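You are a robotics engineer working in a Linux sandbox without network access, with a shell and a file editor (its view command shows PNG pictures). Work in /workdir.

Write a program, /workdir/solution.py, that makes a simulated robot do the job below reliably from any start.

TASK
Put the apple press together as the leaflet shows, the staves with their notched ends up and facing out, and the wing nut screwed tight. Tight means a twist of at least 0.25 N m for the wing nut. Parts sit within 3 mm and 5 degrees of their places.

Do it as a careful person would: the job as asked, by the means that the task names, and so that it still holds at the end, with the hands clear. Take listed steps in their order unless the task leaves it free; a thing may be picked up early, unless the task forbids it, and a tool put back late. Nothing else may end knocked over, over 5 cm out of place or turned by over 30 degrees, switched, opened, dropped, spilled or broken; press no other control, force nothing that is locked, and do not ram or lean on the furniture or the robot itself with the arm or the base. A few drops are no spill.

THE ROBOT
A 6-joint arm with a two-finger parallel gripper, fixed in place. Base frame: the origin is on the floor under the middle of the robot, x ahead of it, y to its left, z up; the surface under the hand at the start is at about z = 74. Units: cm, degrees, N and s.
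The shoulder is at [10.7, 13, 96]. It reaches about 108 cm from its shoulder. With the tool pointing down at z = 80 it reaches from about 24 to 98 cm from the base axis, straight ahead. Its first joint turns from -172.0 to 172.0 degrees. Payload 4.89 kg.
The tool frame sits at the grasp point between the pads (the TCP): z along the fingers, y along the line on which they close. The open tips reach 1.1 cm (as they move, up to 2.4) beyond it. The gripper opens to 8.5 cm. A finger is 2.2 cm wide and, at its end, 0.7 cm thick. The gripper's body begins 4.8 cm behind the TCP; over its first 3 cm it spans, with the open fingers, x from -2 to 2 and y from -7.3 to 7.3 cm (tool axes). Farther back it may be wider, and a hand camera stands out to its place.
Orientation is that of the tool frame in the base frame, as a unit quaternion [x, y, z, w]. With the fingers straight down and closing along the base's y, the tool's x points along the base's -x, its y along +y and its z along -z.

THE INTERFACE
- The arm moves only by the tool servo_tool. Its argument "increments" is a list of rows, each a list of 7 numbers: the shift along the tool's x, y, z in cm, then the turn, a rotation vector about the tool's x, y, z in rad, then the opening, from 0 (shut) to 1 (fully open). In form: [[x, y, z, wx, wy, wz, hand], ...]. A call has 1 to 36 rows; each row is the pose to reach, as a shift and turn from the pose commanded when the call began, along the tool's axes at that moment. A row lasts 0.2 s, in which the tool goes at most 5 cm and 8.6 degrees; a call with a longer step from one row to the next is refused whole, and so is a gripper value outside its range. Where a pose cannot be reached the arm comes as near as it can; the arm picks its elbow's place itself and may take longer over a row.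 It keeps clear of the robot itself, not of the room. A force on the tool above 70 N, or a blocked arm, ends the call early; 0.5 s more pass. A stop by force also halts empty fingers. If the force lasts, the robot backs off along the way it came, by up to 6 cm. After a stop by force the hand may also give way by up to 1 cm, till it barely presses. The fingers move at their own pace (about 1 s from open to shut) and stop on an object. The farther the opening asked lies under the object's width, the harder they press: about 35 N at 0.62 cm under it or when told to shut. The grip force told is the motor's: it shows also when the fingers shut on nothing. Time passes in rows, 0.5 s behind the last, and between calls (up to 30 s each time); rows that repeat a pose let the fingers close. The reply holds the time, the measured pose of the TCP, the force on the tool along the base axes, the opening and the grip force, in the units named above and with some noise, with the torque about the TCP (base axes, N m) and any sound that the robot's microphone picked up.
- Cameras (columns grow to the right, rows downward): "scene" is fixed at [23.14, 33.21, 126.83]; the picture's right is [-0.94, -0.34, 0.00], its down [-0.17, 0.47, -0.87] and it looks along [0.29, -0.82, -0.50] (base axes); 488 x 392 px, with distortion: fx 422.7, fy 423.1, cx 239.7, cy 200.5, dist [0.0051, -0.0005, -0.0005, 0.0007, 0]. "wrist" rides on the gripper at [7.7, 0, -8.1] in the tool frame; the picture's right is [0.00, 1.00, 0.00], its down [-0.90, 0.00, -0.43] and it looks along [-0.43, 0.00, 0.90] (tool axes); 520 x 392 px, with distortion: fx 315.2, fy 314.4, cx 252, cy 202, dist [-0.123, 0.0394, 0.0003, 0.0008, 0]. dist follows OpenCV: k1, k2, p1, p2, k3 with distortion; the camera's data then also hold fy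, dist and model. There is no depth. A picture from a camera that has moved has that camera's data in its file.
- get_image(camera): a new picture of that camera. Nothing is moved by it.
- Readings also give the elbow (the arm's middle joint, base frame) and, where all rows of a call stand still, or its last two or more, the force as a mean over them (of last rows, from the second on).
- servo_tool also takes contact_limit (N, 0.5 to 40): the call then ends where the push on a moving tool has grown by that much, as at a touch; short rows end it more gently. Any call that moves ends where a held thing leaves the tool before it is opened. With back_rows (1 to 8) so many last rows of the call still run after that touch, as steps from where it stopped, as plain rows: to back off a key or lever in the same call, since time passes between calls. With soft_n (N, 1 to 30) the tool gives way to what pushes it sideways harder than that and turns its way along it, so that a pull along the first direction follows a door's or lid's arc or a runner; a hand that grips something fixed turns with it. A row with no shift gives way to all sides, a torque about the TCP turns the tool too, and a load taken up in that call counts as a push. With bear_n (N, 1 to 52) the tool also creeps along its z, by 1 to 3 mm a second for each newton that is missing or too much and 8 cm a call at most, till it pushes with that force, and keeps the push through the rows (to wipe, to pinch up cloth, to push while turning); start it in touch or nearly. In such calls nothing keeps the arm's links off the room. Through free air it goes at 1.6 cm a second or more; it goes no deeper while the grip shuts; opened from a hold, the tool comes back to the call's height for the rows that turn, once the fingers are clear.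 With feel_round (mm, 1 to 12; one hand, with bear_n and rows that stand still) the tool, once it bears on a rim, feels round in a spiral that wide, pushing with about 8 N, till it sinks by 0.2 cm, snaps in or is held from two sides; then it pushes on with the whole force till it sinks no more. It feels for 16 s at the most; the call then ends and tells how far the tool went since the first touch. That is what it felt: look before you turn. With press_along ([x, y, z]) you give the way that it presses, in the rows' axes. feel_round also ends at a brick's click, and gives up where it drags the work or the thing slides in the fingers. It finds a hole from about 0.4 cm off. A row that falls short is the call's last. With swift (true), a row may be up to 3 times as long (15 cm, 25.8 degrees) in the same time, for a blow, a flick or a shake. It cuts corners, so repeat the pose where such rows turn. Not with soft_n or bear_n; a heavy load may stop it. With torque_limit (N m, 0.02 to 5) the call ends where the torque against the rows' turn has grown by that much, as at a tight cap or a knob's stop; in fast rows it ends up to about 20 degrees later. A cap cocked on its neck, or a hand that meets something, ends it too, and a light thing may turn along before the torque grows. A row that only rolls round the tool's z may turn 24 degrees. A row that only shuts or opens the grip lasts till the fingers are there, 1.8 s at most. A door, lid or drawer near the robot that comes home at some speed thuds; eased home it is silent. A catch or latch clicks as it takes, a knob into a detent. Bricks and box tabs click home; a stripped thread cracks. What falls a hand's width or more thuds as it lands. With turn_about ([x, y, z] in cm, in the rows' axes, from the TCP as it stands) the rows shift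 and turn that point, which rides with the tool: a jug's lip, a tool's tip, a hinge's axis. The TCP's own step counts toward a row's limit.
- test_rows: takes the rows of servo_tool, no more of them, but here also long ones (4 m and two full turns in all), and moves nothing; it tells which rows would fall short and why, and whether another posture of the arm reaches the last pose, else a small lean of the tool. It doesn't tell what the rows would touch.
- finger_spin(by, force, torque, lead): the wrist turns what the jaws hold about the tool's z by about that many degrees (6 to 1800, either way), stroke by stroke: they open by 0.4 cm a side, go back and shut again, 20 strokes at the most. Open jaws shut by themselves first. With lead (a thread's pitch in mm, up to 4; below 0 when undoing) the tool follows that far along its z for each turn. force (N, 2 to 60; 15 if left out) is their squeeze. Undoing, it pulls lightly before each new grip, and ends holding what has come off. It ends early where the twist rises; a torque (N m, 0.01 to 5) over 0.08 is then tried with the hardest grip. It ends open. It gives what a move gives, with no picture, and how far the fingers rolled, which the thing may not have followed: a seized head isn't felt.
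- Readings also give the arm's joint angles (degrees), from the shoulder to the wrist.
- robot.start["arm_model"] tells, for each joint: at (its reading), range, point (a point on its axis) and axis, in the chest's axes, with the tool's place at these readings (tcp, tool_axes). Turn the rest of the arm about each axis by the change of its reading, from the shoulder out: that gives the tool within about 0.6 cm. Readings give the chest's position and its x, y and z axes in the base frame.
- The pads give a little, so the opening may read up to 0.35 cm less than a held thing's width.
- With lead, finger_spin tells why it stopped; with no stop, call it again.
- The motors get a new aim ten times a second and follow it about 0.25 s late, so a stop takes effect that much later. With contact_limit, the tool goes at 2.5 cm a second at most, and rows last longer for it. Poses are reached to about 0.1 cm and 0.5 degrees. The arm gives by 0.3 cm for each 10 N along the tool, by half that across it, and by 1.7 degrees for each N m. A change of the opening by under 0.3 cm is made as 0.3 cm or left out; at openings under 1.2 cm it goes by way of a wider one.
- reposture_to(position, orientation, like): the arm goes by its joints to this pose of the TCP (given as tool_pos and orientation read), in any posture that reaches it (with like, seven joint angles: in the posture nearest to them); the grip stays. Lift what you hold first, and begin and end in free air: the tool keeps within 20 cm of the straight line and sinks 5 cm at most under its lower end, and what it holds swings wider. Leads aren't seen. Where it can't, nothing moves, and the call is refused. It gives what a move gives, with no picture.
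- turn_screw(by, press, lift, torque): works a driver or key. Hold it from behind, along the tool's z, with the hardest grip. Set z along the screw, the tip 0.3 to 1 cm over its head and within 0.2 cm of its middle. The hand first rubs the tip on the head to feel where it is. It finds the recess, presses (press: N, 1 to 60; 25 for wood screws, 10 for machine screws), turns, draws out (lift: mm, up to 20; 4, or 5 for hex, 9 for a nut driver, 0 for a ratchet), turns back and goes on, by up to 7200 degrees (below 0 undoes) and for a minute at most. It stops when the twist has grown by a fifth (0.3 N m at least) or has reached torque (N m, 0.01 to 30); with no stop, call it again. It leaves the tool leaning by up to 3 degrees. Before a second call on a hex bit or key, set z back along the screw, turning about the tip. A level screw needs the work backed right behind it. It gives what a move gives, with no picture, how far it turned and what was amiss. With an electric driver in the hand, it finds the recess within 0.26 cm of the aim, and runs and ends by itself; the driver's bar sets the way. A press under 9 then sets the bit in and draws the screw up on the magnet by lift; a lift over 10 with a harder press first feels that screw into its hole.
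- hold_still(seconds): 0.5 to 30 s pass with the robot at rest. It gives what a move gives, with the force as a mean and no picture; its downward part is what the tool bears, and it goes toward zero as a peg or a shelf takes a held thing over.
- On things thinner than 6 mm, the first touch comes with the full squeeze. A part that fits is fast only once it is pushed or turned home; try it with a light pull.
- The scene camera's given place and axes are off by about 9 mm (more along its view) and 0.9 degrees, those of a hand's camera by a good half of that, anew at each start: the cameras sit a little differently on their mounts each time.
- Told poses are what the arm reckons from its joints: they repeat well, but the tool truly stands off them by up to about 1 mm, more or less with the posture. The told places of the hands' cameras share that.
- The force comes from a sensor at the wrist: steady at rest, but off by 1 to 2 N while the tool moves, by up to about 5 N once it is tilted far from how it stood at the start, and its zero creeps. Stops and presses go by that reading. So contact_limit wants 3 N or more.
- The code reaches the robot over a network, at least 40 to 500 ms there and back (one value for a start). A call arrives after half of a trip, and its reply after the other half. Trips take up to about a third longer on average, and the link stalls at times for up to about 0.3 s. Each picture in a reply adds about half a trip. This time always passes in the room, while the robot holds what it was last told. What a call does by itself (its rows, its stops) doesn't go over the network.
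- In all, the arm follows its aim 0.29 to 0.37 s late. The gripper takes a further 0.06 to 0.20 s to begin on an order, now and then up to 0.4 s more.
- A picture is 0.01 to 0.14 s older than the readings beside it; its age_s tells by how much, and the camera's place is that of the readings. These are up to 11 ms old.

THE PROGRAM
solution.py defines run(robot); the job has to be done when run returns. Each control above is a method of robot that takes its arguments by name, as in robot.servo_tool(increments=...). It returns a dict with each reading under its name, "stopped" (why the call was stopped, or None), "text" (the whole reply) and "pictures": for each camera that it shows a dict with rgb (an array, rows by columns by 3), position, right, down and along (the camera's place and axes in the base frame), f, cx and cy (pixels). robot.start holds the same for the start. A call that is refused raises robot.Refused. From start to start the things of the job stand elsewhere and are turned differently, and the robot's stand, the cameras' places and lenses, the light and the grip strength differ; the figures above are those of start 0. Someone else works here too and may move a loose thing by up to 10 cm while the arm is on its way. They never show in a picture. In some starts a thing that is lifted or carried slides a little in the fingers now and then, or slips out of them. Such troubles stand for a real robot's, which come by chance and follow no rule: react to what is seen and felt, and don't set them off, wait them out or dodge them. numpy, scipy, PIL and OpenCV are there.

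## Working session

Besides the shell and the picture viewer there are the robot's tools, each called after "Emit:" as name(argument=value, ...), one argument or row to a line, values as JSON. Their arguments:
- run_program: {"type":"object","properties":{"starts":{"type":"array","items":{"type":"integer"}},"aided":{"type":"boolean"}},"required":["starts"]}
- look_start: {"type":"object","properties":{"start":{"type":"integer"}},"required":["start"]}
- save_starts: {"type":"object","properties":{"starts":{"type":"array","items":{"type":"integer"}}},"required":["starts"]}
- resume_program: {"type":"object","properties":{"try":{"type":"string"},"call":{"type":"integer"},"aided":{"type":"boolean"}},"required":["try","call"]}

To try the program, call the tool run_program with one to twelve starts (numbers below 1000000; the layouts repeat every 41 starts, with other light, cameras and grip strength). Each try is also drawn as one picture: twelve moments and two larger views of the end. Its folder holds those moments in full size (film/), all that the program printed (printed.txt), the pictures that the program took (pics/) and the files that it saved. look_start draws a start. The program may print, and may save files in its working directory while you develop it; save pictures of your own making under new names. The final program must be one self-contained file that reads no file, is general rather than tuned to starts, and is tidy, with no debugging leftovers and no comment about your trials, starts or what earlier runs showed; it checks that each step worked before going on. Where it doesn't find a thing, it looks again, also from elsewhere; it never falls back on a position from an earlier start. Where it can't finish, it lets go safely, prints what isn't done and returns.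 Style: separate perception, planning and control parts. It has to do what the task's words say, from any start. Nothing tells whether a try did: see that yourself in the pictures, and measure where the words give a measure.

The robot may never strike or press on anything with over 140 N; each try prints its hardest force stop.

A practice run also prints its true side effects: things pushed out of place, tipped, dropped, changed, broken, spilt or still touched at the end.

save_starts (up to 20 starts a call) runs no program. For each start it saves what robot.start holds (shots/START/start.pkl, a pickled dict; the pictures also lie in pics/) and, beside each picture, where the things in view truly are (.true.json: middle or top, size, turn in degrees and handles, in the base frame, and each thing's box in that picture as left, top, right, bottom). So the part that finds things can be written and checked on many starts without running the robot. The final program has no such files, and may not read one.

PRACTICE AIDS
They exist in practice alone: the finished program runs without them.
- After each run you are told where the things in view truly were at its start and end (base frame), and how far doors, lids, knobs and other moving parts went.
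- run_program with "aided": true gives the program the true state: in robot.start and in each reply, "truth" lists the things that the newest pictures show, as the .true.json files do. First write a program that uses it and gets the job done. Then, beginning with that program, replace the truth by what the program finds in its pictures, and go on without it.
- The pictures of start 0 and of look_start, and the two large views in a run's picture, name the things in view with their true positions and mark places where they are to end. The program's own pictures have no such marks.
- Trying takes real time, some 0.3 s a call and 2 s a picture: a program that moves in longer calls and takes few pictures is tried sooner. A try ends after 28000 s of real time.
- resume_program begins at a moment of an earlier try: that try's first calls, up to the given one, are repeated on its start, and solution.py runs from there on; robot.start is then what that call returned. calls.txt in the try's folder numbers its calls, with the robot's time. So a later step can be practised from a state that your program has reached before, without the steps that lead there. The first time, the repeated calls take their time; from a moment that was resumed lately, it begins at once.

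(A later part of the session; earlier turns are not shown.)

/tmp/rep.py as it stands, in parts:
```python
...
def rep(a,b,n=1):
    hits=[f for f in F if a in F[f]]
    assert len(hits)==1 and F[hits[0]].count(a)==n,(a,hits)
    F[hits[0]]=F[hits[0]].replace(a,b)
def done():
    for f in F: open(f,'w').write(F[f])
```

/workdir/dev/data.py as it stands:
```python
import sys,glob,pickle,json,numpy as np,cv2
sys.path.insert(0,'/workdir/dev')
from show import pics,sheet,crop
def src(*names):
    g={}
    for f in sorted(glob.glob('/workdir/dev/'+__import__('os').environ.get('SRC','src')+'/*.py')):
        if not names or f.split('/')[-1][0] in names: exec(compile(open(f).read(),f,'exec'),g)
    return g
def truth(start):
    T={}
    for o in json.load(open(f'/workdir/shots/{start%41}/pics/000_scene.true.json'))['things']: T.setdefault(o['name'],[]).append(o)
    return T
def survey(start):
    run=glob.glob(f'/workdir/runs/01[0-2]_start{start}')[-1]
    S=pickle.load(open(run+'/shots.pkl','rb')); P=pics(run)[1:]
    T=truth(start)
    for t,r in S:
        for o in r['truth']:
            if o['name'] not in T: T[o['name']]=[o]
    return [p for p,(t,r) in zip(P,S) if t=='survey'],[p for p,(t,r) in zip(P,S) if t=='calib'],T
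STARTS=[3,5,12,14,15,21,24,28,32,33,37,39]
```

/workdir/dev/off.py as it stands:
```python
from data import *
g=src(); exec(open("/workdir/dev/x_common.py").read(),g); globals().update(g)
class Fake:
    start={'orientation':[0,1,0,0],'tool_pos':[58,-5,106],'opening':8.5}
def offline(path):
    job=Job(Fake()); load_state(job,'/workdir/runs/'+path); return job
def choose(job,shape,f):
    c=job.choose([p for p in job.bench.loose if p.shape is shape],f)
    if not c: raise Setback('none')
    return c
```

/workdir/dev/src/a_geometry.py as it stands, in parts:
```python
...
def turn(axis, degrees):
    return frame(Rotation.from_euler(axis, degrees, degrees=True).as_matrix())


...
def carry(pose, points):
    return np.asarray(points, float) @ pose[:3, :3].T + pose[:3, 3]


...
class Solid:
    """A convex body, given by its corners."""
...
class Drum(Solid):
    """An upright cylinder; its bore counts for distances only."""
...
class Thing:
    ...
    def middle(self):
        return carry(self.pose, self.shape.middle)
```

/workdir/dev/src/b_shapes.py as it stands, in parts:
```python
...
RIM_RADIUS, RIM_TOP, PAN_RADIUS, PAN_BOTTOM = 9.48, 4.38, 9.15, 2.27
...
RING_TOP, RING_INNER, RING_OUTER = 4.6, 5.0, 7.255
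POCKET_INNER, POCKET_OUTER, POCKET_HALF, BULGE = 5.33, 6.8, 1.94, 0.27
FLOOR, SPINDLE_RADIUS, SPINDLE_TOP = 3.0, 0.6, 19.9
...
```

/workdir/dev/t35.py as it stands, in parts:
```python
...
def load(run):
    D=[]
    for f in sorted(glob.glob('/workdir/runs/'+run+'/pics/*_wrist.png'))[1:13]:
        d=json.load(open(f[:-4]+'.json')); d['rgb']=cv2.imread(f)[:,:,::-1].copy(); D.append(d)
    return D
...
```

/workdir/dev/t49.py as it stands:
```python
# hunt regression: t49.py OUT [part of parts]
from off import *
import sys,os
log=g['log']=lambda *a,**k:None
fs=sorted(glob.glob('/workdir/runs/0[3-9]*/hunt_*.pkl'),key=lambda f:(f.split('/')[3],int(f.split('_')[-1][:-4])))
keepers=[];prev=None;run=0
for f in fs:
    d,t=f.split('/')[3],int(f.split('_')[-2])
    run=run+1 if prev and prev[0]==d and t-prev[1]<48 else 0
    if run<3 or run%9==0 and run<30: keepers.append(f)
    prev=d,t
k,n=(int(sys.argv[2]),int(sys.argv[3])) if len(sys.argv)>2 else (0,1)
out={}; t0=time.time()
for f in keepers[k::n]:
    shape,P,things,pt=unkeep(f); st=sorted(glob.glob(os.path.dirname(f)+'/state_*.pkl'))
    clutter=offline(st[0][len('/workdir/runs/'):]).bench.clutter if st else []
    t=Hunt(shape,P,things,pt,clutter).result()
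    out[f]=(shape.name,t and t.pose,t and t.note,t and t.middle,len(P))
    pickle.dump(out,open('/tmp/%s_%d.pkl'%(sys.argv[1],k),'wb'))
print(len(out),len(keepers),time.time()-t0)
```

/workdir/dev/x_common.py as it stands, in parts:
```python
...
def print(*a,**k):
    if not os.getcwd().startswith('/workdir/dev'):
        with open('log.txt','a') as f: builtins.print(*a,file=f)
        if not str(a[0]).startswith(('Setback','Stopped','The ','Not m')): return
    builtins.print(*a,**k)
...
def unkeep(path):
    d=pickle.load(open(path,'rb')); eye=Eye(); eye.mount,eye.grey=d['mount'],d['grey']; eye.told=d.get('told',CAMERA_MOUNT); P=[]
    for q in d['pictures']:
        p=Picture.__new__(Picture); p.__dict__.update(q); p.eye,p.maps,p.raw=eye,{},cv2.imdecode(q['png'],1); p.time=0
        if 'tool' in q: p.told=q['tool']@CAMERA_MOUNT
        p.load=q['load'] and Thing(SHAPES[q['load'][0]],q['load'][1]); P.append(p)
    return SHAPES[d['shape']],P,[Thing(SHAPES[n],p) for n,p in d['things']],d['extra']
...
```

```bash
cd /workdir/dev; cat src/f_arm.py; sed -n 290,360p src/e_plan.py
```

```text
# =============================================================================
# Control: moving the arm and working the gripper
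# =============================================================================


class Setback(Exception):
    """A step did not come off and may be tried again; where is the point about which to look first."""

    def __init__(self, reason, where=None):
        super().__init__(reason)
        self.where = where


class Lost(Setback):
    """The part whose turn it is has not been seen anywhere."""


class Arm:
    """The robot's arm.

    All rows count from the pose last commanded, which is not told; aim is the estimate of it.
    After a touch it is known only roughly, and each move through free air then improves it.
    """

    def __init__(self, robot):
        self.robot, self.reading, self.eye = robot, robot.start, Eye()
        self.aim, self.jaws, self.samples, self.load = self.pose, WIDEST, 1, None

    @property
    def pose(self):
        return frame(Rotation.from_quat(self.reading["orientation"]).as_matrix(), self.reading["tool_pos"])

    @property
    def opening(self):
        return self.reading["opening"]

    def rows(self, poses):
        """The poses as rows of the servo; turns run on smoothly past half a circle."""
        rows, last = [], np.zeros(3)
        for pose in poses:
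            twist = to_twist(inverse(self.aim) @ pose)
            other_way = twist[3:] * (1 - 2 * np.pi / max(np.linalg.norm(twist[3:]), 1e-9))
            last = min(twist[3:], other_way, key=lambda turning: np.linalg.norm(turning - last))
            rows.append([*map(float, twist[:3]), *map(float, last), self.jaws / WIDEST])
        return rows

    def follow(self, poses, **options):
        """Goes through the poses; returns why it was stopped, if it was."""
        for first in range(0, len(poses), 20):
            batch = poses[first:first + 20]
            try:
                self.reading = self.robot.servo_tool(increments=self.rows(batch), **options)
            except self.robot.Refused as refusal:
                raise Setback(f"a move was refused: {refusal}") from refusal
            stopped, self.aim = self.reading["stopped"], batch[-1]
            if stopped or "bear_n" in options or "soft_n" in options:
                self.aim, self.samples = self.pose, 0
            self.mind_load()
            if stopped:
                return stopped
        return None

    def mind_load(self):
        if self.load and self.opening < 0.4 * self.load.width:
            load, self.load = self.load, None
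            raise Setback(f"the {load.shape.name} slipped out of the fingers", carry(self.pose, load.middle))

    def fly(self, poses):
        """Goes through the poses in free air."""
        stopped = self.follow(poses)
        if stopped or gap(self.pose, poses[-1])[0] > 1.5:
            self.aim, self.samples = self.pose, 0
            self.rest()
            raise Setback(stopped or "the arm fell short of its way", self.pose[:3, 3])
        self.samples = min(self.samples + 1, 6)
        self.aim = between(self.aim, self.pose, 1 / self.samples)

    def can_follow(self, poses):
        picked = np.unique(np.linspace(0, len(poses) - 1, 30).astype(int))
        try:
            return "would fall short" not in self.robot.test_rows(increments=self.rows(poses[picked]))
        except self.robot.Refused:
            return False

    def glide(self, pose, spacing=2.0):
        self.fly(straight(self.aim, pose, spacing))

    def feel_toward(self, pose, spacing, limit, **options):
        """Moves toward a pose until the push has grown by the limit; returns whether it was stopped."""
        return bool(self.follow(straight(self.aim, pose, spacing), contact_limit=limit, **options))

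    def line_up(self, pose, point):
        """Goes to a pose, with a point that rides on the tool exactly over its place."""
        self.glide(pose, 0.5)
        for _ in range(3):
            error = carry(self.pose, point) - carry(pose, point)
            if np.hypot(*error[:2]) < 0.04:
                break
            self.aim = shift(*error) @ pose
            self.follow([pose])

    def roll(self, degrees, **options):
        """Turns about the tool's own axis."""
        angles = np.linspace(0, degrees, int(abs(degrees) / 20) + 2)[1:]
        return self.follow([self.aim @ turn("z", angle) for angle in angles], **options)

    def set_jaws(self, opening):
        self.jaws = float(np.clip(opening, 0, WIDEST))
        return self.follow([self.aim] * 2)

    def rest(self):
        self.reading = self.robot.hold_still(seconds=1.0)
        self.mind_load()

    def picture(self):
        Picture.time = self.reading["t"]  #D
        data = self.robot.get_image(camera="wrist")["pictures"]["wrist"]
        return Picture(data, self.eye, self.pose, self.opening, self.load)
        costs[chosen] = np.where(taking & (failures > 1), np.inf, found + 4 * failures).reshape(len(chosen), -1)
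    return costs + np.array([grasp.cost / 2 for grasp in handling.grasps])[:, None]


def straight(start, goal, spacing=2.0):
    distance, angle = gap(start, goal)
    count = int(np.ceil(max(distance / spacing, angle / (1.9 * spacing), 1e-9)))
    return np.array([between(start, goal, (k + 1) / count) for k in range(count)])


def sweep(start, goal):
    """The tool's poses while the joints go evenly from one posture to another."""
    a, b = joints_for(np.array([start, goal]))
    if np.abs(a - b).max() < 1e-6:
        return goal[None]
    poses = arm_at(np.linspace(a, b, 400))[0]
    moved = np.linalg.norm(np.diff(poses[:, :3, 3], axis=0), axis=1)
    turned = np.degrees(np.linalg.norm(np.diff(poses[:, :3, :3], axis=0), axis=(1, 2)) / np.sqrt(2))
    way = np.cumsum(np.maximum(moved / 1.7, turned / 3.2))
    picked = np.searchsorted(way, np.linspace(0, way[-1], int(way[-1]) + 2)[1:-1])
    return np.concatenate([poses[picked + 1], goal[None]])


def aloft(pose, height):
    """The pose raised to a height, and drawn in or out as far as it takes to be in easy reach."""
    if pose[2, 3] >= height:
        return pose
    out = unit((pose[:3, 3] - SHOULDER) * [1, 1, 0])
    pulls = np.array([0, -1, 1, -2, 2, -4, 4, -6, 6, -9, 9, -12, 12, -16, -20])
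    poses = np.array([shift(*(pull * out + (height - pose[2, 3]) * UP)) @ pose for pull in pulls])
    joints = joints_for(poses)
    cost = np.nan_to_num(np.abs(pulls) + 3 * strain(joints), nan=np.inf)
    return poses[cost.argmin()] if np.isfinite(cost.min()) else None


def loaded_clearances(poses, opening, things, held):
    """For each pose of the tool: its joints, and the rooms that robot and load have to the things and the table."""
    joints, *rooms = clearances(poses, opening, things)
    if held:
        rooms.append(shape_cloud(held.shape).distance(poses @ held.pose, [TABLE_TOP, *things]))
    return joints, np.array(rooms)


def passable(path, opening, things, held, margin):
    """Whether robot and load keep the margin along a path; straight above its ends less will do."""
    path = path[np.isfinite(joints_for(path[:3])[:, 0]).argmax():]  # it may begin just beyond the reach reckoned with
    joints, rooms = loaded_clearances(path, opening, things, held)
    if np.isnan(joints).any() or np.abs(np.diff(joints, axis=0)).max() > 30:
        return False
    steps = np.diff(path, axis=0)
    lengths = np.linalg.norm(steps[:, :2, 3], axis=1) + 3 * np.linalg.norm(steps[:, :3, :3], axis=(1, 2))
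    way = np.r_[0, np.cumsum(lengths)]
    for room in rooms:
        ends = np.minimum(min(room[0], 1) - 0.3 + 0.2 * way, min(room[-1], 1) - 0.3 + 0.2 * (way[-1] - way))
        if (room < np.minimum(margin, ends)).any():
            return False
    return True


def routes(start, goal, opening, things, held=None):
    """Yields free paths between two poses: the low and direct ones first."""
    def vias():
        for height in (0, *((83, 87) if held else ()), 92, 97, 102, 107, 112, 118):
            yield aloft(start, height), aloft(goal, height)
        for rise, height in itertools.product((5, 10), (102, 110, 118)):
            ends = [raised(pose, np.clip(height - pose[2, 3], 0, rise)) for pose in (start, goal)]
            yield ends[0], aloft(start, height), aloft(goal, height), ends[1]
        joints = joints_for(np.array([start, goal]))
        for height, lift, bend in itertools.product((0, 100, 108, 116), (-5, -25), (85, 105)):
            tucked = [arm_at(np.array([[q[0], lift, bend, lift + bend + 10, 90, q[5]]]))[0][0] for q in joints]
            yield aloft(start, height), *tucked, aloft(goal, height)
```

```bash
sleep 575; cat /tmp/old.log /tmp/new0.log /tmp/new1.log
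```

```text
446 446 3209.4342448711395
```

```bash
sleep 575; cat /tmp/old.log /tmp/new0.log /tmp/new1.log; python3 -c "
import pickle,glob
for f in glob.glob('/tmp/new_*.pkl'): print(f,len(pickle.load(open(f,'rb'))))"
```

```text
446 446 3209.4342448711395
/tmp/new_1.pkl 143
/tmp/new_0.pkl 170
```

```bash
sleep 570; cat /tmp/new0.log /tmp/new1.log
```

```text
226 451 1603.8491702079773
225 451 1415.6186773777008
```

```bash
cd /workdir/dev; for i in $(seq 100); do if pgrep -f t49.py >/dev/null; then sleep 5; fi; done; cat /tmp/new0.log /tmp/new1.log; python3 - <<'E'
import pickle,numpy as np
old=pickle.load(open('/tmp/old_0.pkl','rb')); new={**pickle.load(open('/tmp/new_0.pkl','rb')),**pickle.load(open('/tmp/new_1.pkl','rb'))}
same=0;none=0
for f in sorted(old):
    if f not in new: continue
    a,b=old[f],new[f]
    if a[1] is None and b[1] is None: none+=1; continue
    if a[1] is not None and b[1] is not None and np.linalg.norm(a[3]-b[3])<0.4 and abs(abs(a[1][:3,2]@b[1][:3,2])-1)<0.01 and a[1][:3,2]@b[1][:3,2]>0: same+=1; continue
    def s(t): return 'None' if t[1] is None else '%s %s up%s'%(t[2],t[3].round(1),t[1][:3,2].round(2))
    print(f[14:],a[0],a[4],'|',s(a),'|',s(b))
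print(same,none)
E
```

```text
226 451 1603.8491702079773
225 451 1415.6186773777008
047_start80/hunt_0691_14.pkl strainer 4 | None | 0.99 0.40 0.11 [ 11.7 -89.1  75.1] up[-0.  0.  1.]
062_start22/hunt_0918_23.pkl wing nut 4 | None | 0.57 0.08 -0.37 [60.1 48.3 79.8] up[-0.23  0.87  0.44]
062_start492027/hunt_1845_44.pkl stave 4 | 0.63 0.92 0.07 [ 99.7 -39.2  74.7] up[-0.95  0.32  0.  ] | 0.94 0.95 -0.08 [100.4 -39.5  74.6] up[ 0.95 -0.32 -0.01]
062_start492027/hunt_1872_45.pkl stave 8 | 0.72 0.91 0.07 [ 99.6 -39.3  74.7] up[-0.95  0.32  0.  ] | 0.94 0.97 -0.00 [100.3 -39.5  74.7] up[ 0.95 -0.32 -0.02]
066_start12/hunt_0114_1.pkl strainer 4 | None | 0.98 0.45 0.03 [ 68.3 -47.7  75.2] up[-0. -0. -1.]
066_start12/hunt_0142_2.pkl strainer 4 | None | 0.98 0.51 0.01 [ 68.3 -47.7  75.2] up[-0. -0. -1.]
066_start12/hunt_0514_19.pkl strainer 4 | None | 0.96 0.52 0.01 [ 68.3 -47.7  75.2] up[-0.  0. -1.]
066_start12/hunt_0704_28.pkl strainer 4 | None | 0.98 0.48 0.03 [ 68.4 -47.7  75.2] up[ 0.  0. -1.]
066_start2/hunt_1439_34.pkl block 4 | None | 0.86 0.85 0.01 [71.6 14.9 77.7] up[0.01 0.02 1.  ]
066_start2/hunt_1468_35.pkl block 4 | None | 0.82 0.80 0.01 [71.6 14.9 77.7] up[0.01 0.03 1.  ]
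066_start2/hunt_2120_61.pkl block 4 | None | 0.81 0.84 0.13 [71.6 14.9 77.7] up[ 0.01 -0.    1.  ]
066_start26/hunt_0507_10.pkl stave 8 | None | 0.90 0.75 0.11 [ 74.8 -14.6  77.2] up[ 0.79  0.61 -0.01]
066_start34/hunt_0511_11.pkl stave 4 | 0.76 0.42 -0.18 [ 65.1 -33.3  82.6] up[-0.7   0.24  0.67] | None
066_start34/hunt_0679_15.pkl stave 4 | 0.76 0.40 -0.17 [ 65.1 -33.3  82.6] up[-0.7   0.24  0.67] | None
066_start34/hunt_0707_16.pkl stave 8 | 0.72 0.44 -0.14 [ 65.1 -33.3  82.7] up[-0.7   0.24  0.67] | None
066_start34/hunt_0777_17.pkl stave 4 | 0.73 0.40 -0.17 [ 65.1 -33.3  82.6] up[-0.7   0.24  0.67] | None
066_start34/hunt_0806_18.pkl stave 8 | 0.70 0.44 -0.13 [ 65.1 -33.3  82.7] up[-0.7   0.24  0.67] | None
066_start34/hunt_0873_19.pkl stave 4 | 0.74 0.40 -0.15 [ 65.1 -33.3  82.6] up[-0.7   0.24  0.67] | None
066_start34/hunt_0902_20.pkl stave 8 | 0.73 0.44 -0.11 [ 65.1 -33.3  82.7] up[-0.7   0.24  0.67] | None
066_start34/hunt_0971_21.pkl stave 4 | 0.72 0.40 -0.15 [ 65.1 -33.3  82.6] up[-0.7   0.24  0.67] | None
066_start34/hunt_1073_23.pkl stave 4 | 0.72 0.40 -0.18 [ 65.1 -33.3  82.6] up[-0.7   0.24  0.67] | None
066_start34/hunt_1102_24.pkl stave 8 | 0.71 0.43 -0.10 [ 65.1 -33.3  82.7] up[-0.7   0.24  0.67] | None
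066_start34/hunt_1202_26.pkl stave 4 | 0.73 0.39 -0.19 [ 65.1 -33.3  82.6] up[-0.69  0.24  0.68] | None
066_start34/hunt_1231_27.pkl stave 8 | 0.72 0.43 -0.14 [ 65.1 -33.3  82.7] up[-0.69  0.24  0.68] | None
066_start34/hunt_1305_28.pkl stave 4 | 0.74 0.40 -0.17 [ 65.1 -33.3  82.6] up[-0.7   0.24  0.67] | None
066_start34/hunt_1335_29.pkl stave 8 | 0.72 0.44 -0.13 [ 65.1 -33.3  82.7] up[-0.7   0.24  0.67] | None
066_start34/hunt_1409_30.pkl stave 4 | 0.73 0.39 -0.18 [ 65.1 -33.3  82.6] up[-0.7   0.24  0.67] | None
066_start34/hunt_1438_31.pkl stave 8 | 0.70 0.44 -0.11 [ 65.1 -33.3  82.7] up[-0.7   0.24  0.67] | None
066_start34/hunt_1535_33.pkl stave 4 | 0.72 0.39 -0.17 [ 65.1 -33.3  82.6] up[-0.7   0.24  0.67] | None
066_start34/hunt_1563_34.pkl stave 8 | 0.70 0.44 -0.12 [ 65.1 -33.3  82.7] up[-0.7   0.24  0.67] | None
066_start34/hunt_1631_35.pkl stave 4 | 0.72 0.41 -0.19 [ 65.1 -33.3  82.6] up[-0.7   0.24  0.67] | None
066_start34/hunt_1660_36.pkl stave 8 | 0.72 0.44 -0.10 [ 65.1 -33.3  82.7] up[-0.7   0.24  0.67] | None
066_start34/hunt_1728_37.pkl stave 4 | 0.73 0.40 -0.17 [ 65.1 -33.3  82.6] up[-0.7   0.24  0.67] | None
066_start34/hunt_1756_38.pkl stave 8 | 0.71 0.44 -0.12 [ 65.1 -33.3  82.7] up[-0.7   0.24  0.67] | None
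066_start34/hunt_1822_39.pkl stave 4 | 0.74 0.40 -0.18 [ 65.1 -33.3  82.6] up[-0.7   0.24  0.67] | None
066_start34/hunt_1850_40.pkl stave 8 | 0.72 0.44 -0.11 [ 65.1 -33.3  82.7] up[-0.7   0.24  0.67] | None
066_start34/hunt_1917_41.pkl stave 4 | 0.73 0.40 -0.17 [ 65.1 -33.3  82.6] up[-0.7   0.24  0.68] | None
066_start34/hunt_2015_43.pkl stave 4 | 0.73 0.40 -0.17 [ 65.1 -33.3  82.6] up[-0.7   0.24  0.68] | None
066_start34/hunt_2043_44.pkl stave 8 | 0.72 0.44 -0.12 [ 65.1 -33.3  82.7] up[-0.69  0.24  0.68] | None
066_start34/hunt_2113_45.pkl stave 4 | 0.75 0.40 -0.21 [ 65.1 -33.3  82.6] up[-0.7   0.24  0.67] | None
066_start34/hunt_2141_46.pkl stave 8 | 0.73 0.45 -0.14 [ 65.1 -33.3  82.7] up[-0.7   0.24  0.67] | None
066_start34/hunt_2208_47.pkl stave 4 | 0.74 0.39 -0.15 [ 65.1 -33.3  82.6] up[-0.7   0.24  0.68] | None
066_start34/hunt_2236_48.pkl stave 8 | 0.73 0.44 -0.12 [ 65.1 -33.3  82.7] up[-0.7   0.24  0.68] | None
066_start36/hunt_0672_15.pkl stave 4 | 0.45 0.31 -0.62 [ 44.  -51.6  76.1] up[ 0.69 -0.72 -0.06] | 0.76 0.36 0.07 [ 43.7 -51.7  74.7] up[-0.68  0.73 -0.  ]
066_start36/hunt_0701_16.pkl stave 8 | None | 0.77 0.43 0.07 [ 43.7 -51.7  74.7] up[-0.68  0.73 -0.  ]
066_start36/hunt_0737_17.pkl stave 4 | None | 0.76 0.47 -0.21 [ 43.7 -51.7  74.8] up[-0.68  0.72  0.08]
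066_start36/hunt_1183_33.pkl stave 4 | None | 0.82 0.41 -0.05 [ 43.8 -51.7  74.6] up[-0.7   0.71 -0.02]
066_start8/hunt_0902_21.pkl stave 4 | 0.55 0.71 0.07 [ 44.5 -35.8  74.7] up[0.66 0.75 0.  ] | 0.91 0.75 0.04 [ 43.7 -36.7  74.7] up[-0.66 -0.75 -0.01]
066_start8/hunt_0932_22.pkl stave 8 | 0.53 0.82 0.07 [ 45.3 -34.9  74.7] up[ 0.66  0.75 -0.  ] | 0.56 0.82 0.07 [ 44.9 -35.4  74.7] up[-0.66 -0.75  0.  ]
320 77
```

```bash
cd /workdir/dev; cat t50.py; diff src_v7/b_shapes.py src/b_shapes.py; diff src_v7/c_pictures.py src/c_pictures.py; diff src_v7/d_find.py src/d_find.py;  diff src_v7/a_geometry.py src/a_geometry.py
```

```text
from off import *
import sys
for n in sys.argv[1:]:
    f=glob.glob('/workdir/runs/'+n)[0]; shape,P,things,pt=unkeep(f); st=sorted(glob.glob(os.path.dirname(f)+'/state_*.pkl'))
    clutter=offline(st[0][len('/workdir/runs/'):]).bench.clutter
    t0=time.time(); h=Hunt(shape,P,things,pt,clutter); t=h.result(); print(n,len(P),t and (t.middle,t.pose[2,:3],t.note),'%.1fs'%(time.time()-t0))
    if not t or 'v' in os.environ:
        for q in h.swarm(): print('  swarm',carry(q,shape.middle),q[2,:3],h.worth(carry(q,h.skin)).round(2))
        rows=[np.hstack([p.raw[:,:,::-1],cv2.cvtColor(np.uint8((h.maps[p].clip(-1,1)+1)*127),cv2.COLOR_GRAY2BGR)]) for p in P[:4]]; rows+=[rows[0]*0]*(4-len(rows))
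        cv2.imwrite('/workdir/v/f2b.png',cv2.resize(np.vstack([np.hstack(rows[:2]),np.hstack(rows[2:4])]),None,fx=.7,fy=.7,interpolation=cv2.INTER_AREA))
7a8
> FOOT_OUT, FOOT_HALF = 7.2, 1.2
15a17
> SIEVE_HOLES = np.r_[circle(SIEVE_INNER, SIEVE_TOP / 2, 8), circle(SIEVE_OUTER, SIEVE_TOP / 2, 16)]
48c50,58
<     bulk = [Drum(RIM_RADIUS, 0, RING_TOP, RING_INNER), Drum(RIM_RADIUS, 0, FLOOR), spout, spindle]
---
>     foot = box((FOOT_OUT - FOOT_HALF, FOOT_OUT + FOOT_HALF), (-FOOT_HALF, FOOT_HALF), (0, FLOOR))
>     bulk = [Drum(RIM_RADIUS, PAN_BOTTOM, RING_TOP, RING_INNER), Drum(RIM_RADIUS, PAN_BOTTOM, FLOOR), spout, spindle]
>     bulk += [Solid(carry(turn("z", angle), foot.corners)) for angle in range(45, 360, 90)]
> 
>     def hides(eye, points, grow=0.0):
>         """The pan is open: it hides only what lies under it or beyond it."""
>         beyond = (pan.distance(points) > 0.3) & pan.crossed(eye, points, grow)
>         return beyond | spindle.crossed(eye, points, grow + 0.15)
> 
50c60
<     shape.hides = lambda eye, points, grow=0.0: spindle.crossed(eye, points, grow + 0.15)
---
>     shape.hides = hides
68,70c78,80
<     holes = np.r_[circle(SIEVE_INNER, SIEVE_TOP, 8), circle(SIEVE_OUTER, SIEVE_TOP, 16)]
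<     patches = [dark_patch(circle(SIEVE_HOLE, SIEVE_TOP, 6, hole)) for hole in holes]
<     patches.append(dark_patch(circle(BORE, HUB_TOP, 24)))
---
>     patches = [dark_patch(circle(SIEVE_HOLE, z, 6, hole), face=face)
>                for hole in SIEVE_HOLES for z, face in ((SIEVE_TOP, 1), (0, -1))]
>     patches += [dark_patch(circle(BORE, HUB_TOP, 24)), dark_patch(circle(BORE, 0, 24), face=-1)]
137a138,139
>         if name == "spots":
>             return dark_spots(green)
139c141
<             return grey * cv2.dilate(dark_spots(green), np.ones((5, 5), np.uint8))
---
>             return grey * cv2.dilate(self.map("spots"), np.ones((5, 5), np.uint8))
158a159,162
> def distance_to(mask):
>     return cv2.distanceTransform(np.uint8(mask < 0.5), cv2.DIST_L2, 3)
> 
> 
160c164,167
<     """A map: 1 where the shape's colour shows and no known thing explains it, below 0 where the shape can't be."""
---
>     """A map: 1 where the shape's colour shows and no known thing explains it, below 0 where the shape can't be.
> 
>     The strainer is as grey as the table, so its holes stand for its colour.
>     """
168c175
<     if shape.colour == "steel":
---
>     if shape is STRAINER:
169a177
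>         telling = np.clip(1 - distance_to(picture.map("spots")) / 6, 0.2, 1)
171,174c179,180
<         colour = np.where(cv2.dilate(explained, np.ones((5, 5), np.uint8)) > 0, np.minimum(colour, 0), colour)
<     possible = np.max([picture.map(shape.colour), colour, covered], 0)
<     away = cv2.distanceTransform(np.uint8(possible < 0.5), cv2.DIST_L2, 3)
<     return cv2.blur(colour, (3, 3)) - np.minimum(away / 4, 2)
---
>         telling = cv2.dilate(explained, np.ones((5, 5), np.uint8)) == 0
>     return cv2.blur(colour * telling, (3, 3)) - np.minimum(distance_to(np.maximum(colour, covered)) / 4, 2)
220c226,227
<         random, skin = np.random.default_rng(0), self.skin - self.shape.middle
---
>         random = np.random.default_rng(0)
>         skin = (np.r_[SIEVE_HOLES, circle(1, HUB_TOP, 2)] if self.shape is STRAINER else self.skin) - self.shape.middle
272,276c279,286
<         lying = self.fits(usual + [pose for lead in leads for pose in rests_near(lead)], STANDING)
<         for changes in (nudges, flips, nudges):
<             if free and not (lying and lying[0][0] > 1.0):
<                 free += self.fits([free[0][1].pose @ change for change in changes], ANY_WAY)
<                 free.sort(key=lambda pair: -pair[0])
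---
>         rests = [(lead, pose) for lead in leads for pose in rests_near(lead)]
>         lying = self.fits(usual + [pose for _, pose in rests], STANDING)
>         if not lying or lying[0][0] < 1.0:
>             stacked = [shift(*lead.middle - carry(pose, shape.middle)) @ pose for lead, pose in rests]
>             free += self.fits(stacked, ANY_WAY)
>             for changes in (nudges, flips, nudges) if free else ():
>                 best = max(free, key=lambda pair: pair[0])[1]
>                 free += self.fits([best.pose @ change for change in changes], ANY_WAY)
```

```bash
cd /workdir/dev; export OMP_NUM_THREADS=1; v=1 python3 t50.py 066_start34/hunt_0679_15.pkl; SRC=src_v7 v=1 python3 t50.py 066_start34/hunt_0679_15.pkl; cat src/b_shapes.py | sed -n 1,100p
```

```text
066_start34/hunt_0679_15.pkl 4 None 4.7s
  swarm [ 64.57 -32.2   79.52] [ 0.31 -0.05  0.95] 0.4
  swarm [ 64.06 -31.91  79.46] [-0.29 -0.01  0.96] 0.39
  swarm [ 63.95 -32.06  79.39] [-0.24 -0.07 -0.97] 0.39
  swarm [ 63.62 -31.48  79.67] [ 0.26 -0.13  0.96] 0.38
  swarm [ 64.04 -31.19  79.18] [-0.47 -0.16  0.87] 0.38
  hunt stave 0.86 [ 65.06 -33.34  82.62] down [0.64 0.37 0.67] free 0.76 0.40 -0.17
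066_start34/hunt_0679_15.pkl 4 (array([ 65.06, -33.34,  82.62]), array([0.64, 0.37, 0.67]), '0.76 0.40 -0.17') 5.8s
  swarm [ 64.85 -33.19  82.86] [ 0.6  -0.47 -0.64] 0.37
  swarm [ 63.12 -33.3   84.47] [-0.27 -0.39 -0.88] 0.37
  swarm [ 63.6  -32.82  82.4 ] [-0.35  0.77  0.53] 0.36
  swarm [ 65.19 -33.16  82.57] [ 0.79 -0.15 -0.6 ] 0.36
  swarm [ 64.88 -32.84  83.41] [ 0.56 -0.38 -0.74] 0.36
# =============================================================================
# Shapes of the things and of the hand
# =============================================================================
# Each part's origin is the middle of its underside.  A stave's notch faces its +x.

RIM_RADIUS, RIM_TOP, PAN_RADIUS, PAN_BOTTOM = 9.48, 4.38, 9.15, 2.27
SPOUT_END, SPOUT_HALF, SPOUT_BOTTOM, SPOUT_TOP = 11.73, 1.08, 2.6, 4.1
FOOT_OUT, FOOT_HALF = 7.2, 1.2
RING_TOP, RING_INNER, RING_OUTER = 4.6, 5.0, 7.255
POCKET_INNER, POCKET_OUTER, POCKET_HALF, BULGE = 5.33, 6.8, 1.94, 0.27
FLOOR, SPINDLE_RADIUS, SPINDLE_TOP = 3.0, 0.6, 19.9
STAVE_HALF, STAVE_INNER, STAVE_OUTER, STAVE_NOTCH, STAVE_TIP = 1.88, 5.37, 6.77, 6.42, 6.09
STAVE_SHOULDER, STAVE_BEVEL, STAVE_HEIGHT = 8.6, 10.5, 11.0
STAVE_MIDDLE = (STAVE_INNER + STAVE_OUTER) / 2
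STAVE_HEAD = (STAVE_INNER + STAVE_NOTCH) / 2 - STAVE_MIDDLE
SIEVE_RADIUS, SIEVE_TOP, SIEVE_INNER, SIEVE_OUTER, SIEVE_HOLE = 4.6, 0.38, 2.19, 3.78, 0.263
SIEVE_HOLES = np.r_[circle(SIEVE_INNER, SIEVE_TOP / 2, 8), circle(SIEVE_OUTER, SIEVE_TOP / 2, 16)]
HUB_RADIUS, HUB_TOP, BORE = 1.2, 2.3, 0.665
HOOP_INNER, HOOP_OUTER, HOOP_HEIGHT, LUG_END, LUG_HALF = 6.52, 6.81, 1.72, 9.55, 0.66
DISC_RADIUS, DISC_TOP, TUBE_RADIUS, TUBE_TOP = 4.93, 1.05, 1.47, 9.1
BLOCK_LONG, BLOCK_WIDE, BLOCK_TOP = 4.37, 2.08, 2.34
COLLAR_RADIUS, COLLAR_TOP = 1.83, 1.18
NUT_RADIUS, NUT_TOP, WING_HALF, NUT_SPAN = 1.18, 2.0, 0.33, 5.56
THREAD_START, PITCH = 19.4, 0.175
WING = [(1.1, 0.36), (2.19, 0.85), (2.78, 2.06), (2.65, 3.12), (2.31, 3.38), (1.73, 3.31), (1.1, 2.05)]
HOLDER_LONG, HOLDER_WIDE, HOLDER_PLATE = 10.6, 4.52, 0.5
RAIL_LONG, RAIL_INNER, RAIL_OUTER, RAIL_TOP = 10.54, 1.2, 4.22, 2.5
LEAFLET_HALF, LEAFLET_RIDGE, LEAFLET_TOP, LEAFLET_DEPTH = 21.07, 15.1, 27.3, 18.4


def arc_section(inner, outer, half, z):
    """A section with a flat inner side and a rounded outer side."""
    y = np.linspace(-half, half, 7)
    x = outer - BULGE * (y / half) ** 2
    return np.c_[np.r_[inner, x, inner], np.r_[-half, y, half], np.full(9, z)]


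def octagon(apothem, z):
    return carry(turn("z", 22.5), circle(apothem / np.cos(np.pi / 8), z, 8))


def make_base():
    """The spout points along +x, in line with the first pocket."""
    pan = Solid(np.r_[circle(PAN_RADIUS, PAN_BOTTOM, 72), circle(RIM_RADIUS, RIM_TOP, 72)])
    spout = box((PAN_RADIUS - 0.2, SPOUT_END), (-SPOUT_HALF, SPOUT_HALF), (SPOUT_BOTTOM, SPOUT_TOP))
    spindle = Drum(SPINDLE_RADIUS, FLOOR, SPINDLE_TOP)
    pocket = arc_section(POCKET_INNER, POCKET_OUTER, POCKET_HALF, RING_TOP)
    patches = [dark_patch(carry(turn("z", 45 * k), pocket)) for k in range(8)]
    patches.append(dark_patch(octagon(RING_OUTER, RING_TOP), dark_inside=False))
    foot = box((FOOT_OUT - FOOT_HALF, FOOT_OUT + FOOT_HALF), (-FOOT_HALF, FOOT_HALF), (0, FLOOR))
    bulk = [Drum(RIM_RADIUS, PAN_BOTTOM, RING_TOP, RING_INNER), Drum(RIM_RADIUS, PAN_BOTTOM, FLOOR), spout, spindle]
    bulk += [Solid(carry(turn("z", angle), foot.corners)) for angle in range(45, 360, 90)]

    def hides(eye, points, grow=0.0):
        """The pan is open: it hides only what lies under it or beyond it."""
        beyond = (pan.distance(points) > 0.3) & pan.crossed(eye, points, grow)
        return beyond | spindle.crossed(eye, points, grow + 0.15)

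    shape = Shape("base", "red", [pan, spout, spindle], patches, outlined=[pan, spout], bulk=bulk)
    shape.hides = hides
    return shape


def make_stave():
    def section(outer, z, half=STAVE_HALF):
        return arc_section(STAVE_INNER, outer, half, z) - [STAVE_MIDDLE, 0, 0]

    body = Solid(np.r_[section(STAVE_OUTER, 0), section(STAVE_OUTER, STAVE_SHOULDER)])
    head = Solid(np.r_[section(STAVE_NOTCH, STAVE_SHOULDER - 1), section(STAVE_NOTCH, STAVE_BEVEL),
                       section(STAVE_TIP, STAVE_HEIGHT)])
    creases = []
    for side, (outer, z) in itertools.product((1, -1), ((STAVE_OUTER, STAVE_SHOULDER), (STAVE_TIP, STAVE_HEIGHT))):
        creases.append(crease(*section(outer, z)[::side][:2], (0, -side, 0)))
    return Shape("stave", "oak", [body, head], creases)


def make_strainer():
    patches = [dark_patch(circle(SIEVE_HOLE, z, 6, hole), face=face)
               for hole in SIEVE_HOLES for z, face in ((SIEVE_TOP, 1), (0, -1))]
    patches += [dark_patch(circle(BORE, HUB_TOP, 24)), dark_patch(circle(BORE, 0, 24), face=-1)]
    solids = [Drum(SIEVE_RADIUS, 0, SIEVE_TOP), Drum(HUB_RADIUS, 0, HUB_TOP)]
    return Shape("strainer", "steel", solids, patches, outlined=[])


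def make_hoop():
    count = 40
    outer, inner = circle(HOOP_OUTER, 0, count), circle(HOOP_INNER, 0, count)
    solids = []
    for k in range(count):
        foot = np.array([outer[k - 1], outer[k], inner[k - 1], inner[k]])
        solids.append(Solid(np.r_[foot, foot + HOOP_HEIGHT * UP]))
    lugs = [box((side * (HOOP_INNER + 0.1), side * LUG_END), (-LUG_HALF, LUG_HALF), (0, HOOP_HEIGHT))
            for side in (1, -1)]
    return Shape("hoop", "iron", solids + lugs, bulk=[Drum(HOOP_OUTER, 0, HOOP_HEIGHT, HOOP_INNER)] + lugs)


def make_follower():
    solids = [Drum(DISC_RADIUS, 0, DISC_TOP), Drum(TUBE_RADIUS, 0.5, TUBE_TOP)]
    return Shape("follower", "beech", solids, [dark_patch(circle(BORE, TUBE_TOP, 24))])
```

```bash
cd /workdir/dev; cat /tmp/rep.py; python3 - <<'E'
exec(open('/tmp/rep.py').read())
rep("""    bulk = [Drum(RIM_RADIUS, PAN_BOTTOM, RING_TOP, RING_INNER), Drum(RIM_RADIUS, PAN_BOTTOM, FLOOR), spout, spindle]
    bulk += [Solid(carry(turn("z", angle), foot.corners)) for angle in range(45, 360, 90)]
""","""    bulk = [Drum(RIM_RADIUS, PAN_BOTTOM, RING_TOP, RING_INNER), Drum(POCKET_INNER, 0, FLOOR), spout, spindle]
    bulk += [Solid(carry(turn("z", angle), foot.corners)) for angle in range(45, 360, 90)]
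""")
done()
E
export OMP_NUM_THREADS=1; python3 t50.py 066_start34/hunt_0679_15.pkl 066_start34/hunt_0511_11.pkl 066_start34/hunt_0707_16.pkl 066_start36/hunt_0672_15.pkl 066_start36/hunt_0701_16.pkl 066_start36/hunt_0737_17.pkl 066_start26/hunt_0507_10.pkl 062_start22/hunt_0918_23.pkl 066_start8/hunt_0932_22.pkl
```

```text
import glob
F={f:open(f).read() for f in glob.glob('/workdir/dev/src/*.py')}
def rep(a,b,n=1):
    hits=[f for f in F if a in F[f]]
    assert len(hits)==1 and F[hits[0]].count(a)==n,(a,hits)
    F[hits[0]]=F[hits[0]].replace(a,b)
def done():
    for f in F: open(f,'w').write(F[f])
  hunt stave 0.86 [ 65.06 -33.34  82.62] down [0.64 0.37 0.67] free 0.76 0.40 -0.17
066_start34/hunt_0679_15.pkl 4 (array([ 65.06, -33.34,  82.62]), array([0.64, 0.37, 0.67]), '0.76 0.40 -0.17') 8.0s
  hunt stave 0.86 [ 65.05 -33.34  82.62] down [0.64 0.38 0.67] free 0.76 0.42 -0.18
066_start34/hunt_0511_11.pkl 4 (array([ 65.05, -33.34,  82.62]), array([0.64, 0.38, 0.67]), '0.76 0.42 -0.18') 8.6s
  hunt stave 0.83 [ 65.06 -33.32  82.66] down [0.64 0.36 0.67] free 0.72 0.44 -0.13
066_start34/hunt_0707_16.pkl 8 (array([ 65.06, -33.32,  82.66]), array([0.64, 0.36, 0.67]), '0.72 0.44 -0.13') 16.2s
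  hunt stave 0.88 [ 43.73 -51.72  74.7 ] down [-1.  0. -0.]  0.76 0.36 0.07
066_start36/hunt_0672_15.pkl 4 (array([ 43.73, -51.72,  74.7 ]), array([-1.,  0., -0.]), '0.76 0.36 0.07') 7.8s
  hunt stave 0.90 [ 43.73 -51.74  74.7 ] down [-1.  0. -0.]  0.77 0.43 0.07
066_start36/hunt_0701_16.pkl 8 (array([ 43.73, -51.74,  74.7 ]), array([-1.,  0., -0.]), '0.77 0.43 0.07') 15.9s
  hunt stave 0.86 [ 43.74 -51.73  74.83] down [1.   0.01 0.08] free 0.76 0.47 -0.21
066_start36/hunt_0737_17.pkl 4 (array([ 43.74, -51.73,  74.83]), array([1.  , 0.01, 0.08]), '0.76 0.47 -0.21') 9.5s
  hunt stave 1.05 [ 74.82 -14.6   77.23] down [-1.   -0.01 -0.01] free 0.90 0.75 0.11
066_start26/hunt_0507_10.pkl 8 (array([ 74.82, -14.6 ,  77.23]), array([-1.  , -0.01, -0.01]), '0.90 0.75 0.11') 14.8s
  hunt wing nut 0.60 [60.15 48.31 79.83] down [-0.13 -0.89  0.44] free 0.57 0.08 -0.37
062_start22/hunt_0918_23.pkl 4 (array([60.15, 48.31, 79.83]), array([-0.13, -0.89,  0.44]), '0.57 0.08 -0.37') 6.0s
  hunt stave 0.77 [ 44.87 -35.36  74.7 ] down [-1.  0.  0.]  0.56 0.82 0.07
066_start8/hunt_0932_22.pkl 8 (array([ 44.87, -35.36,  74.7 ]), array([-1.,  0.,  0.]), '0.56 0.82 0.07') 17.3s
```

```bash
cd /workdir; grep -n "hunt\|Setback\|found" runs/062_start22/log.txt | sed -n 1,200p | grep -n -i "nut" | head -20; cd dev; v=1 python3 t50.py 062_start22/hunt_0918_23.pkl; python3 - <<'E'
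from off import *
shape,P,things,pt=unkeep('/workdir/runs/062_start22/hunt_0918_23.pkl')
for t in things: print(t.shape.name,t.middle.round(1))
print(pt)
E
```

```text
13:249:Setback: the wing nut slipped out of the fingers
14:252:  hunt wing nut 0.64 [59.27 48.07 80.67] down [ 0.48 -0.72  0.5 ] free 0.61 0.11 0.41
15:253:Setback: the wing nut is nowhere to be seen
16:256:  hunt wing nut 0.67 [60.1  48.21 79.78] down [0.17 0.87 0.47] free 0.64 0.09 -0.45
17:257:  hunt wing nut 0.53 [60.27 48.38 80.95] down [ 0.17  0.76 -0.62] free 0.53 0.08 0.42
18:258:Setback: the wing nut is nowhere to be seen
19:261:  hunt wing nut 0.66 [60.15 48.21 79.78] down [-0.17 -0.88  0.45] free 0.63 0.08 -0.43
20:262:  hunt wing nut 0.53 [60.26 48.37 80.9 ] down [ 0.15  0.79 -0.59] free 0.53 0.08 0.40
21:263:Setback: the wing nut is nowhere to be seen
  hunt wing nut 0.60 [60.15 48.31 79.83] down [-0.13 -0.89  0.44] free 0.57 0.08 -0.37
062_start22/hunt_0918_23.pkl 4 (array([60.15, 48.31, 79.83]), array([-0.13, -0.89,  0.44]), '0.57 0.08 -0.37') 6.1s
  swarm [59.21 47.32 80.14] [0.52 0.11 0.84] 0.09
  swarm [58.48 47.13 80.67] [-0.88 -0.45  0.14] 0.09
  swarm [58.73 47.05 82.45] [ 0.82  0.56 -0.09] 0.08
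  swarm [59.18 46.93 81.  ] [-0.19  0.05 -0.98] 0.08
  swarm [60.24 47.91 80.02] [-0.31 -0.95 -0.06] 0.08
base [62.3 39.  83.9]
strainer [63.1 39.8 78.1]
stave [63.3 33.7 82.5]
stave [57.  39.6 82.5]
stave [62.8 45.9 82.5]
stave [69.1 40.  82.5]
stave [67.2 44.2 82.5]
stave [67.5 35.7 82.5]
stave [58.6 43.9 82.5]
stave [59.  35.3 82.5]
hoop [63.1 39.8 86.5]
follower [63.1 39.8 83.9]
block [63.1 39.8 89.8]
collar [63.1 39.8 91.6]
leaflet [80.1 68.  87.7]
stave holder [45.4 62.1 75.2]
[ 65.66  45.07 100.24]
```

View /workdir/v/f2b.png

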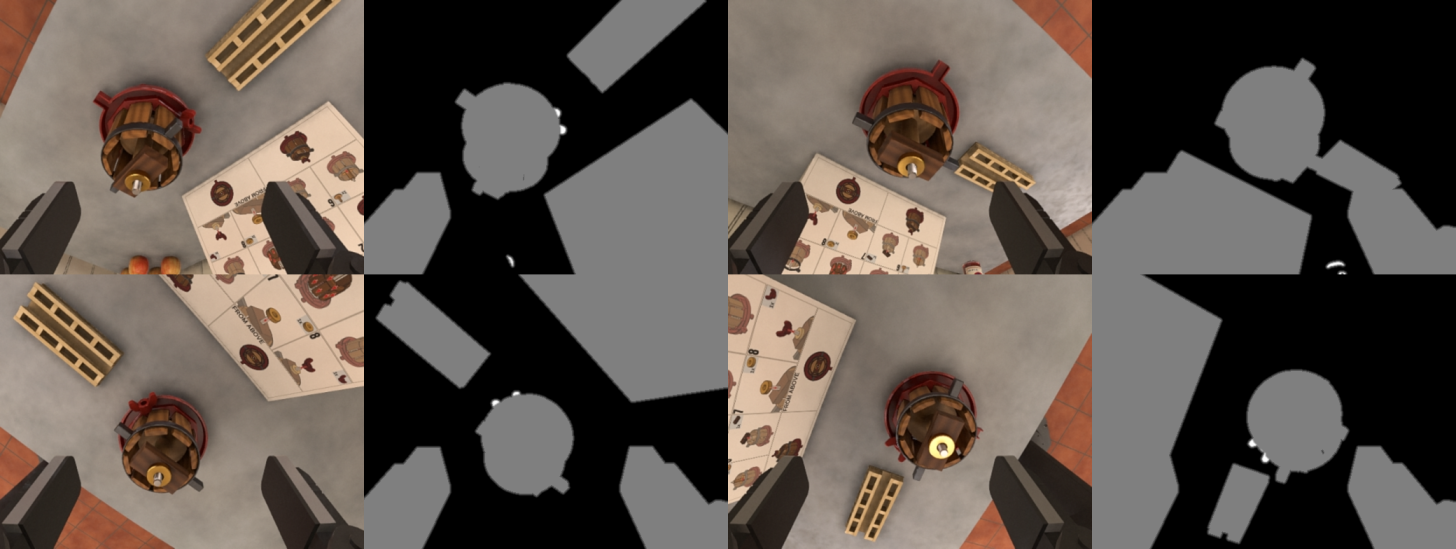

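```bash
cd /workdir/dev; export OMP_NUM_THREADS=1 OPENBLAS_NUM_THREADS=1; cat t27.py; (nohup python3 t25.py 0 0 $(seq 15 39) > /tmp/t25.log 2>&1 &); sleep 570; cat /tmp/t25.log
```

```text
"""drop coverage: t27.py SHAPE trials seed"""
import sys,time,glob,re,io,contextlib
exec(open('off.py').read())
RESTS={STAVE:OTHER_RESTS[STAVE][:4]+[turn('z',0)],STRAINER:[np.eye(4)],HOOP:[np.eye(4)],FOLLOWER:[np.eye(4),FOLLOWER_ON_SIDE],BLOCK:[np.eye(4),turn('x',90)],COLLAR:[np.eye(4)],
 NUT:[np.eye(4),turn('x',90)@turn('z',15),turn('x',-90),turn('x',180)]}
POW=float(sys.argv[4]) if len(sys.argv)>4 else 2
def states(shape):
    out=[]
    for f in sorted(glob.glob('/workdir/runs/0*/state_*.pkl')):
        if int(f.split('/')[3][:3])<23: continue
        d=pickle.load(open(f,'rb'))
        if len(d['mounted'])<14 and STEPS[len(d['mounted'])] is shape: out.append(f[14:])
    return out
def sim(arg):
    name,seed,k=arg; shape=SHAPES[name]; rng=np.random.default_rng([seed,k]); path=rng.choice(S); job=offline(path); b=job.bench; t0=time.time()
    parts=[p for p in b.loose if p.shape is shape]
    if not parts: return
    part=parts[rng.integers(len(parts))]; r=k%len(RESTS[shape]); home=part.middle
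    for _ in range(200):
        xy=(home+(b.base.middle-home)*rng.random()**POW)[:2]+rng.normal(size=2)*6
        P=flat(*xy,rng.random()*360,0)@resting(shape,RESTS[shape][r])
        if shape_cloud(shape).distance(P[None],b.obstacles(part))[0]>0.1 and b.table.distance(P[:3,3])<-3: break
    part.pose=P; part.askew=[]; gapd=shape_cloud(shape).distance(P[None],b.obstacles(part))[0]; out=[]
    while shape is STEPS[min(len(b.mounted),13)] and part in b.loose and len(out)<14:
        try:
            with contextlib.redirect_stdout(io.StringIO()): p,move=choose(job,shape,True)
        except Setback:
            t1=time.time(); q=next(pushes(part,b.obstacles(part),b.table),None)
            if q is None: out.append('INF'); break
            w=(q[1]-q[0])[:3,3]; out.append('PUSH%.0f/%.0f(%.0fs)'%(np.linalg.norm(w),180-lean_of(q[0]),time.time()-t1))
            for _ in range(30):
                P=shift(*w-unit(w))@spun(part.pose,shape,rng.normal()*30)
                if shape_cloud(shape).distance(P[None],b.obstacles(part))[0]>0: break
            part.pose=P; continue
        out.append('%s%s%.0f'%('' if move.final else 'H','*' if p is part else p.shape.name[:2],move.cost)); p.pose=move.target
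        if p.shape is BLOCK and lean_of(p.pose)>5: p.pose=flat(*p.middle[:2],heading_of(p.pose))
        if move.final: b.loose.remove(p); b.mounted.append(p)
    print(name,k,path,'rest',r,xy.round(),'gap %.1f'%gapd,' '.join(out),'%.0fs'%(time.time()-t0),flush=True)
if __name__=='__main__':
    from multiprocessing import Pool
    S=states(SHAPES[sys.argv[1]])
    Pool(2).map(sim,[(sys.argv[1],int(sys.argv[3]),k) for k in range(int(sys.argv[2]))],1)
16 2 0 0 0 1 1 2 2 2 2 1 2 3 Hwi3 0 46s
15 2 0 0 1 1 1 3 4 Hst5 2 2 1 1 3 Hwi7 Hwi3 0 79s
17 2 0 0 0 1 1 2 2 2 2 1 1 3 Hwi3 0 42s
18 2 0 0 1 1 2 2 2 3 2 1 1 3 Hwi6 Hwi3 0 57s
19 2 0 0 0 0 2 2 2 3 2 1 1 3 Hwi7 Hwi3 0 60s
20 2 0 0 0 0 2 2 2 2 2 1 1 3 Hwi5 0 39s
21 2 0 0 0 1 1 2 2 Hst5 2 2 1 1 3 Hwi3 0 40s
22 2 0 1 1 1 1 2 2 2 2 1 1 3 Hwi4 0 45s
23 2 0 0 0 0 2 2 2 Hst5 2 2 1 1 3 Hwi6 Hwi3 0 74s
24 2 0 0 0 0 2 2 2 3 2 1 1 3 Hwi6 Hwi3 0 60s
25 2 0 0 0 1 2 2 2 2 2 1 1 3 Hwi3 0 41s
26 CUTHfo6 2 0 0 0 1 2 2 2 2 2 1 1 3 Hwi5 0 43s
27 2 0 0 1 1 1 2 2 2 2 1 1 3 Hwi5 0 37s
28 2 0 0 0 1 1 2 2 2 2 1 1 3 Hwi7 Hwi3 0 55s
29 2 0 0 0 0 2 2 3 2 2 1 1 3 Hwi4 0 41s
30 2 0 0 0 0 2 2 2 2 2 1 1 3 Hwi6 0 42s
31 2 0 0 1 1 2 2 2 2 2 1 2 3 Hwi4 0 40s
33 2 0 0 0 1 1 2 2 2 2 1 1 3 Hwi4 0 46s
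32 2 0 0 0 0 2 2 2 Hst5 2 2 1 1 3 Hwi5 0 59s
35 2 0 0 0 0 2 2 2 2 2 1 1 3 Hwi3 0 41s
34 2 0 0 0 0 2 2 2 2 2 1 1 3 Hwi9 Hwi3 0 57s
36 CUT2 CUT0 CUT0 CUT1 CUT0 CUT2 CUT2 CUT2 CUT2 INF(hoop [array([ -2., -87.])]) 32s
37 2 0 0 0 1 1 2 2 4 2 1 1 3 Hwi5 0 39s
```

```bash
for i in $(seq 110); do if pgrep -f t25.py >/dev/null; then sleep 5; fi; done; cat /tmp/t25.log
```

```text
16 2 0 0 0 1 1 2 2 2 2 1 2 3 Hwi3 0 46s
15 2 0 0 1 1 1 3 4 Hst5 2 2 1 1 3 Hwi7 Hwi3 0 79s
17 2 0 0 0 1 1 2 2 2 2 1 1 3 Hwi3 0 42s
18 2 0 0 1 1 2 2 2 3 2 1 1 3 Hwi6 Hwi3 0 57s
19 2 0 0 0 0 2 2 2 3 2 1 1 3 Hwi7 Hwi3 0 60s
20 2 0 0 0 0 2 2 2 2 2 1 1 3 Hwi5 0 39s
21 2 0 0 0 1 1 2 2 Hst5 2 2 1 1 3 Hwi3 0 40s
22 2 0 1 1 1 1 2 2 2 2 1 1 3 Hwi4 0 45s
23 2 0 0 0 0 2 2 2 Hst5 2 2 1 1 3 Hwi6 Hwi3 0 74s
24 2 0 0 0 0 2 2 2 3 2 1 1 3 Hwi6 Hwi3 0 60s
25 2 0 0 0 1 2 2 2 2 2 1 1 3 Hwi3 0 41s
26 CUTHfo6 2 0 0 0 1 2 2 2 2 2 1 1 3 Hwi5 0 43s
27 2 0 0 1 1 1 2 2 2 2 1 1 3 Hwi5 0 37s
28 2 0 0 0 1 1 2 2 2 2 1 1 3 Hwi7 Hwi3 0 55s
29 2 0 0 0 0 2 2 3 2 2 1 1 3 Hwi4 0 41s
30 2 0 0 0 0 2 2 2 2 2 1 1 3 Hwi6 0 42s
31 2 0 0 1 1 2 2 2 2 2 1 2 3 Hwi4 0 40s
33 2 0 0 0 1 1 2 2 2 2 1 1 3 Hwi4 0 46s
32 2 0 0 0 0 2 2 2 Hst5 2 2 1 1 3 Hwi5 0 59s
35 2 0 0 0 0 2 2 2 2 2 1 1 3 Hwi3 0 41s
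34 2 0 0 0 0 2 2 2 2 2 1 1 3 Hwi9 Hwi3 0 57s
36 CUT2 CUT0 CUT0 CUT1 CUT0 CUT2 CUT2 CUT2 CUT2 INF(hoop [array([ -2., -87.])]) 32s
37 2 0 0 0 1 1 2 2 4 2 1 1 3 Hwi5 0 39s
38 2 0 0 0 1 2 2 2 2 2 1 1 3 Hwi3 0 40s
39 2 0 0 0 1 2 2 2 Hst5 2 2 1 1 3 Hwi5 0 52s
```

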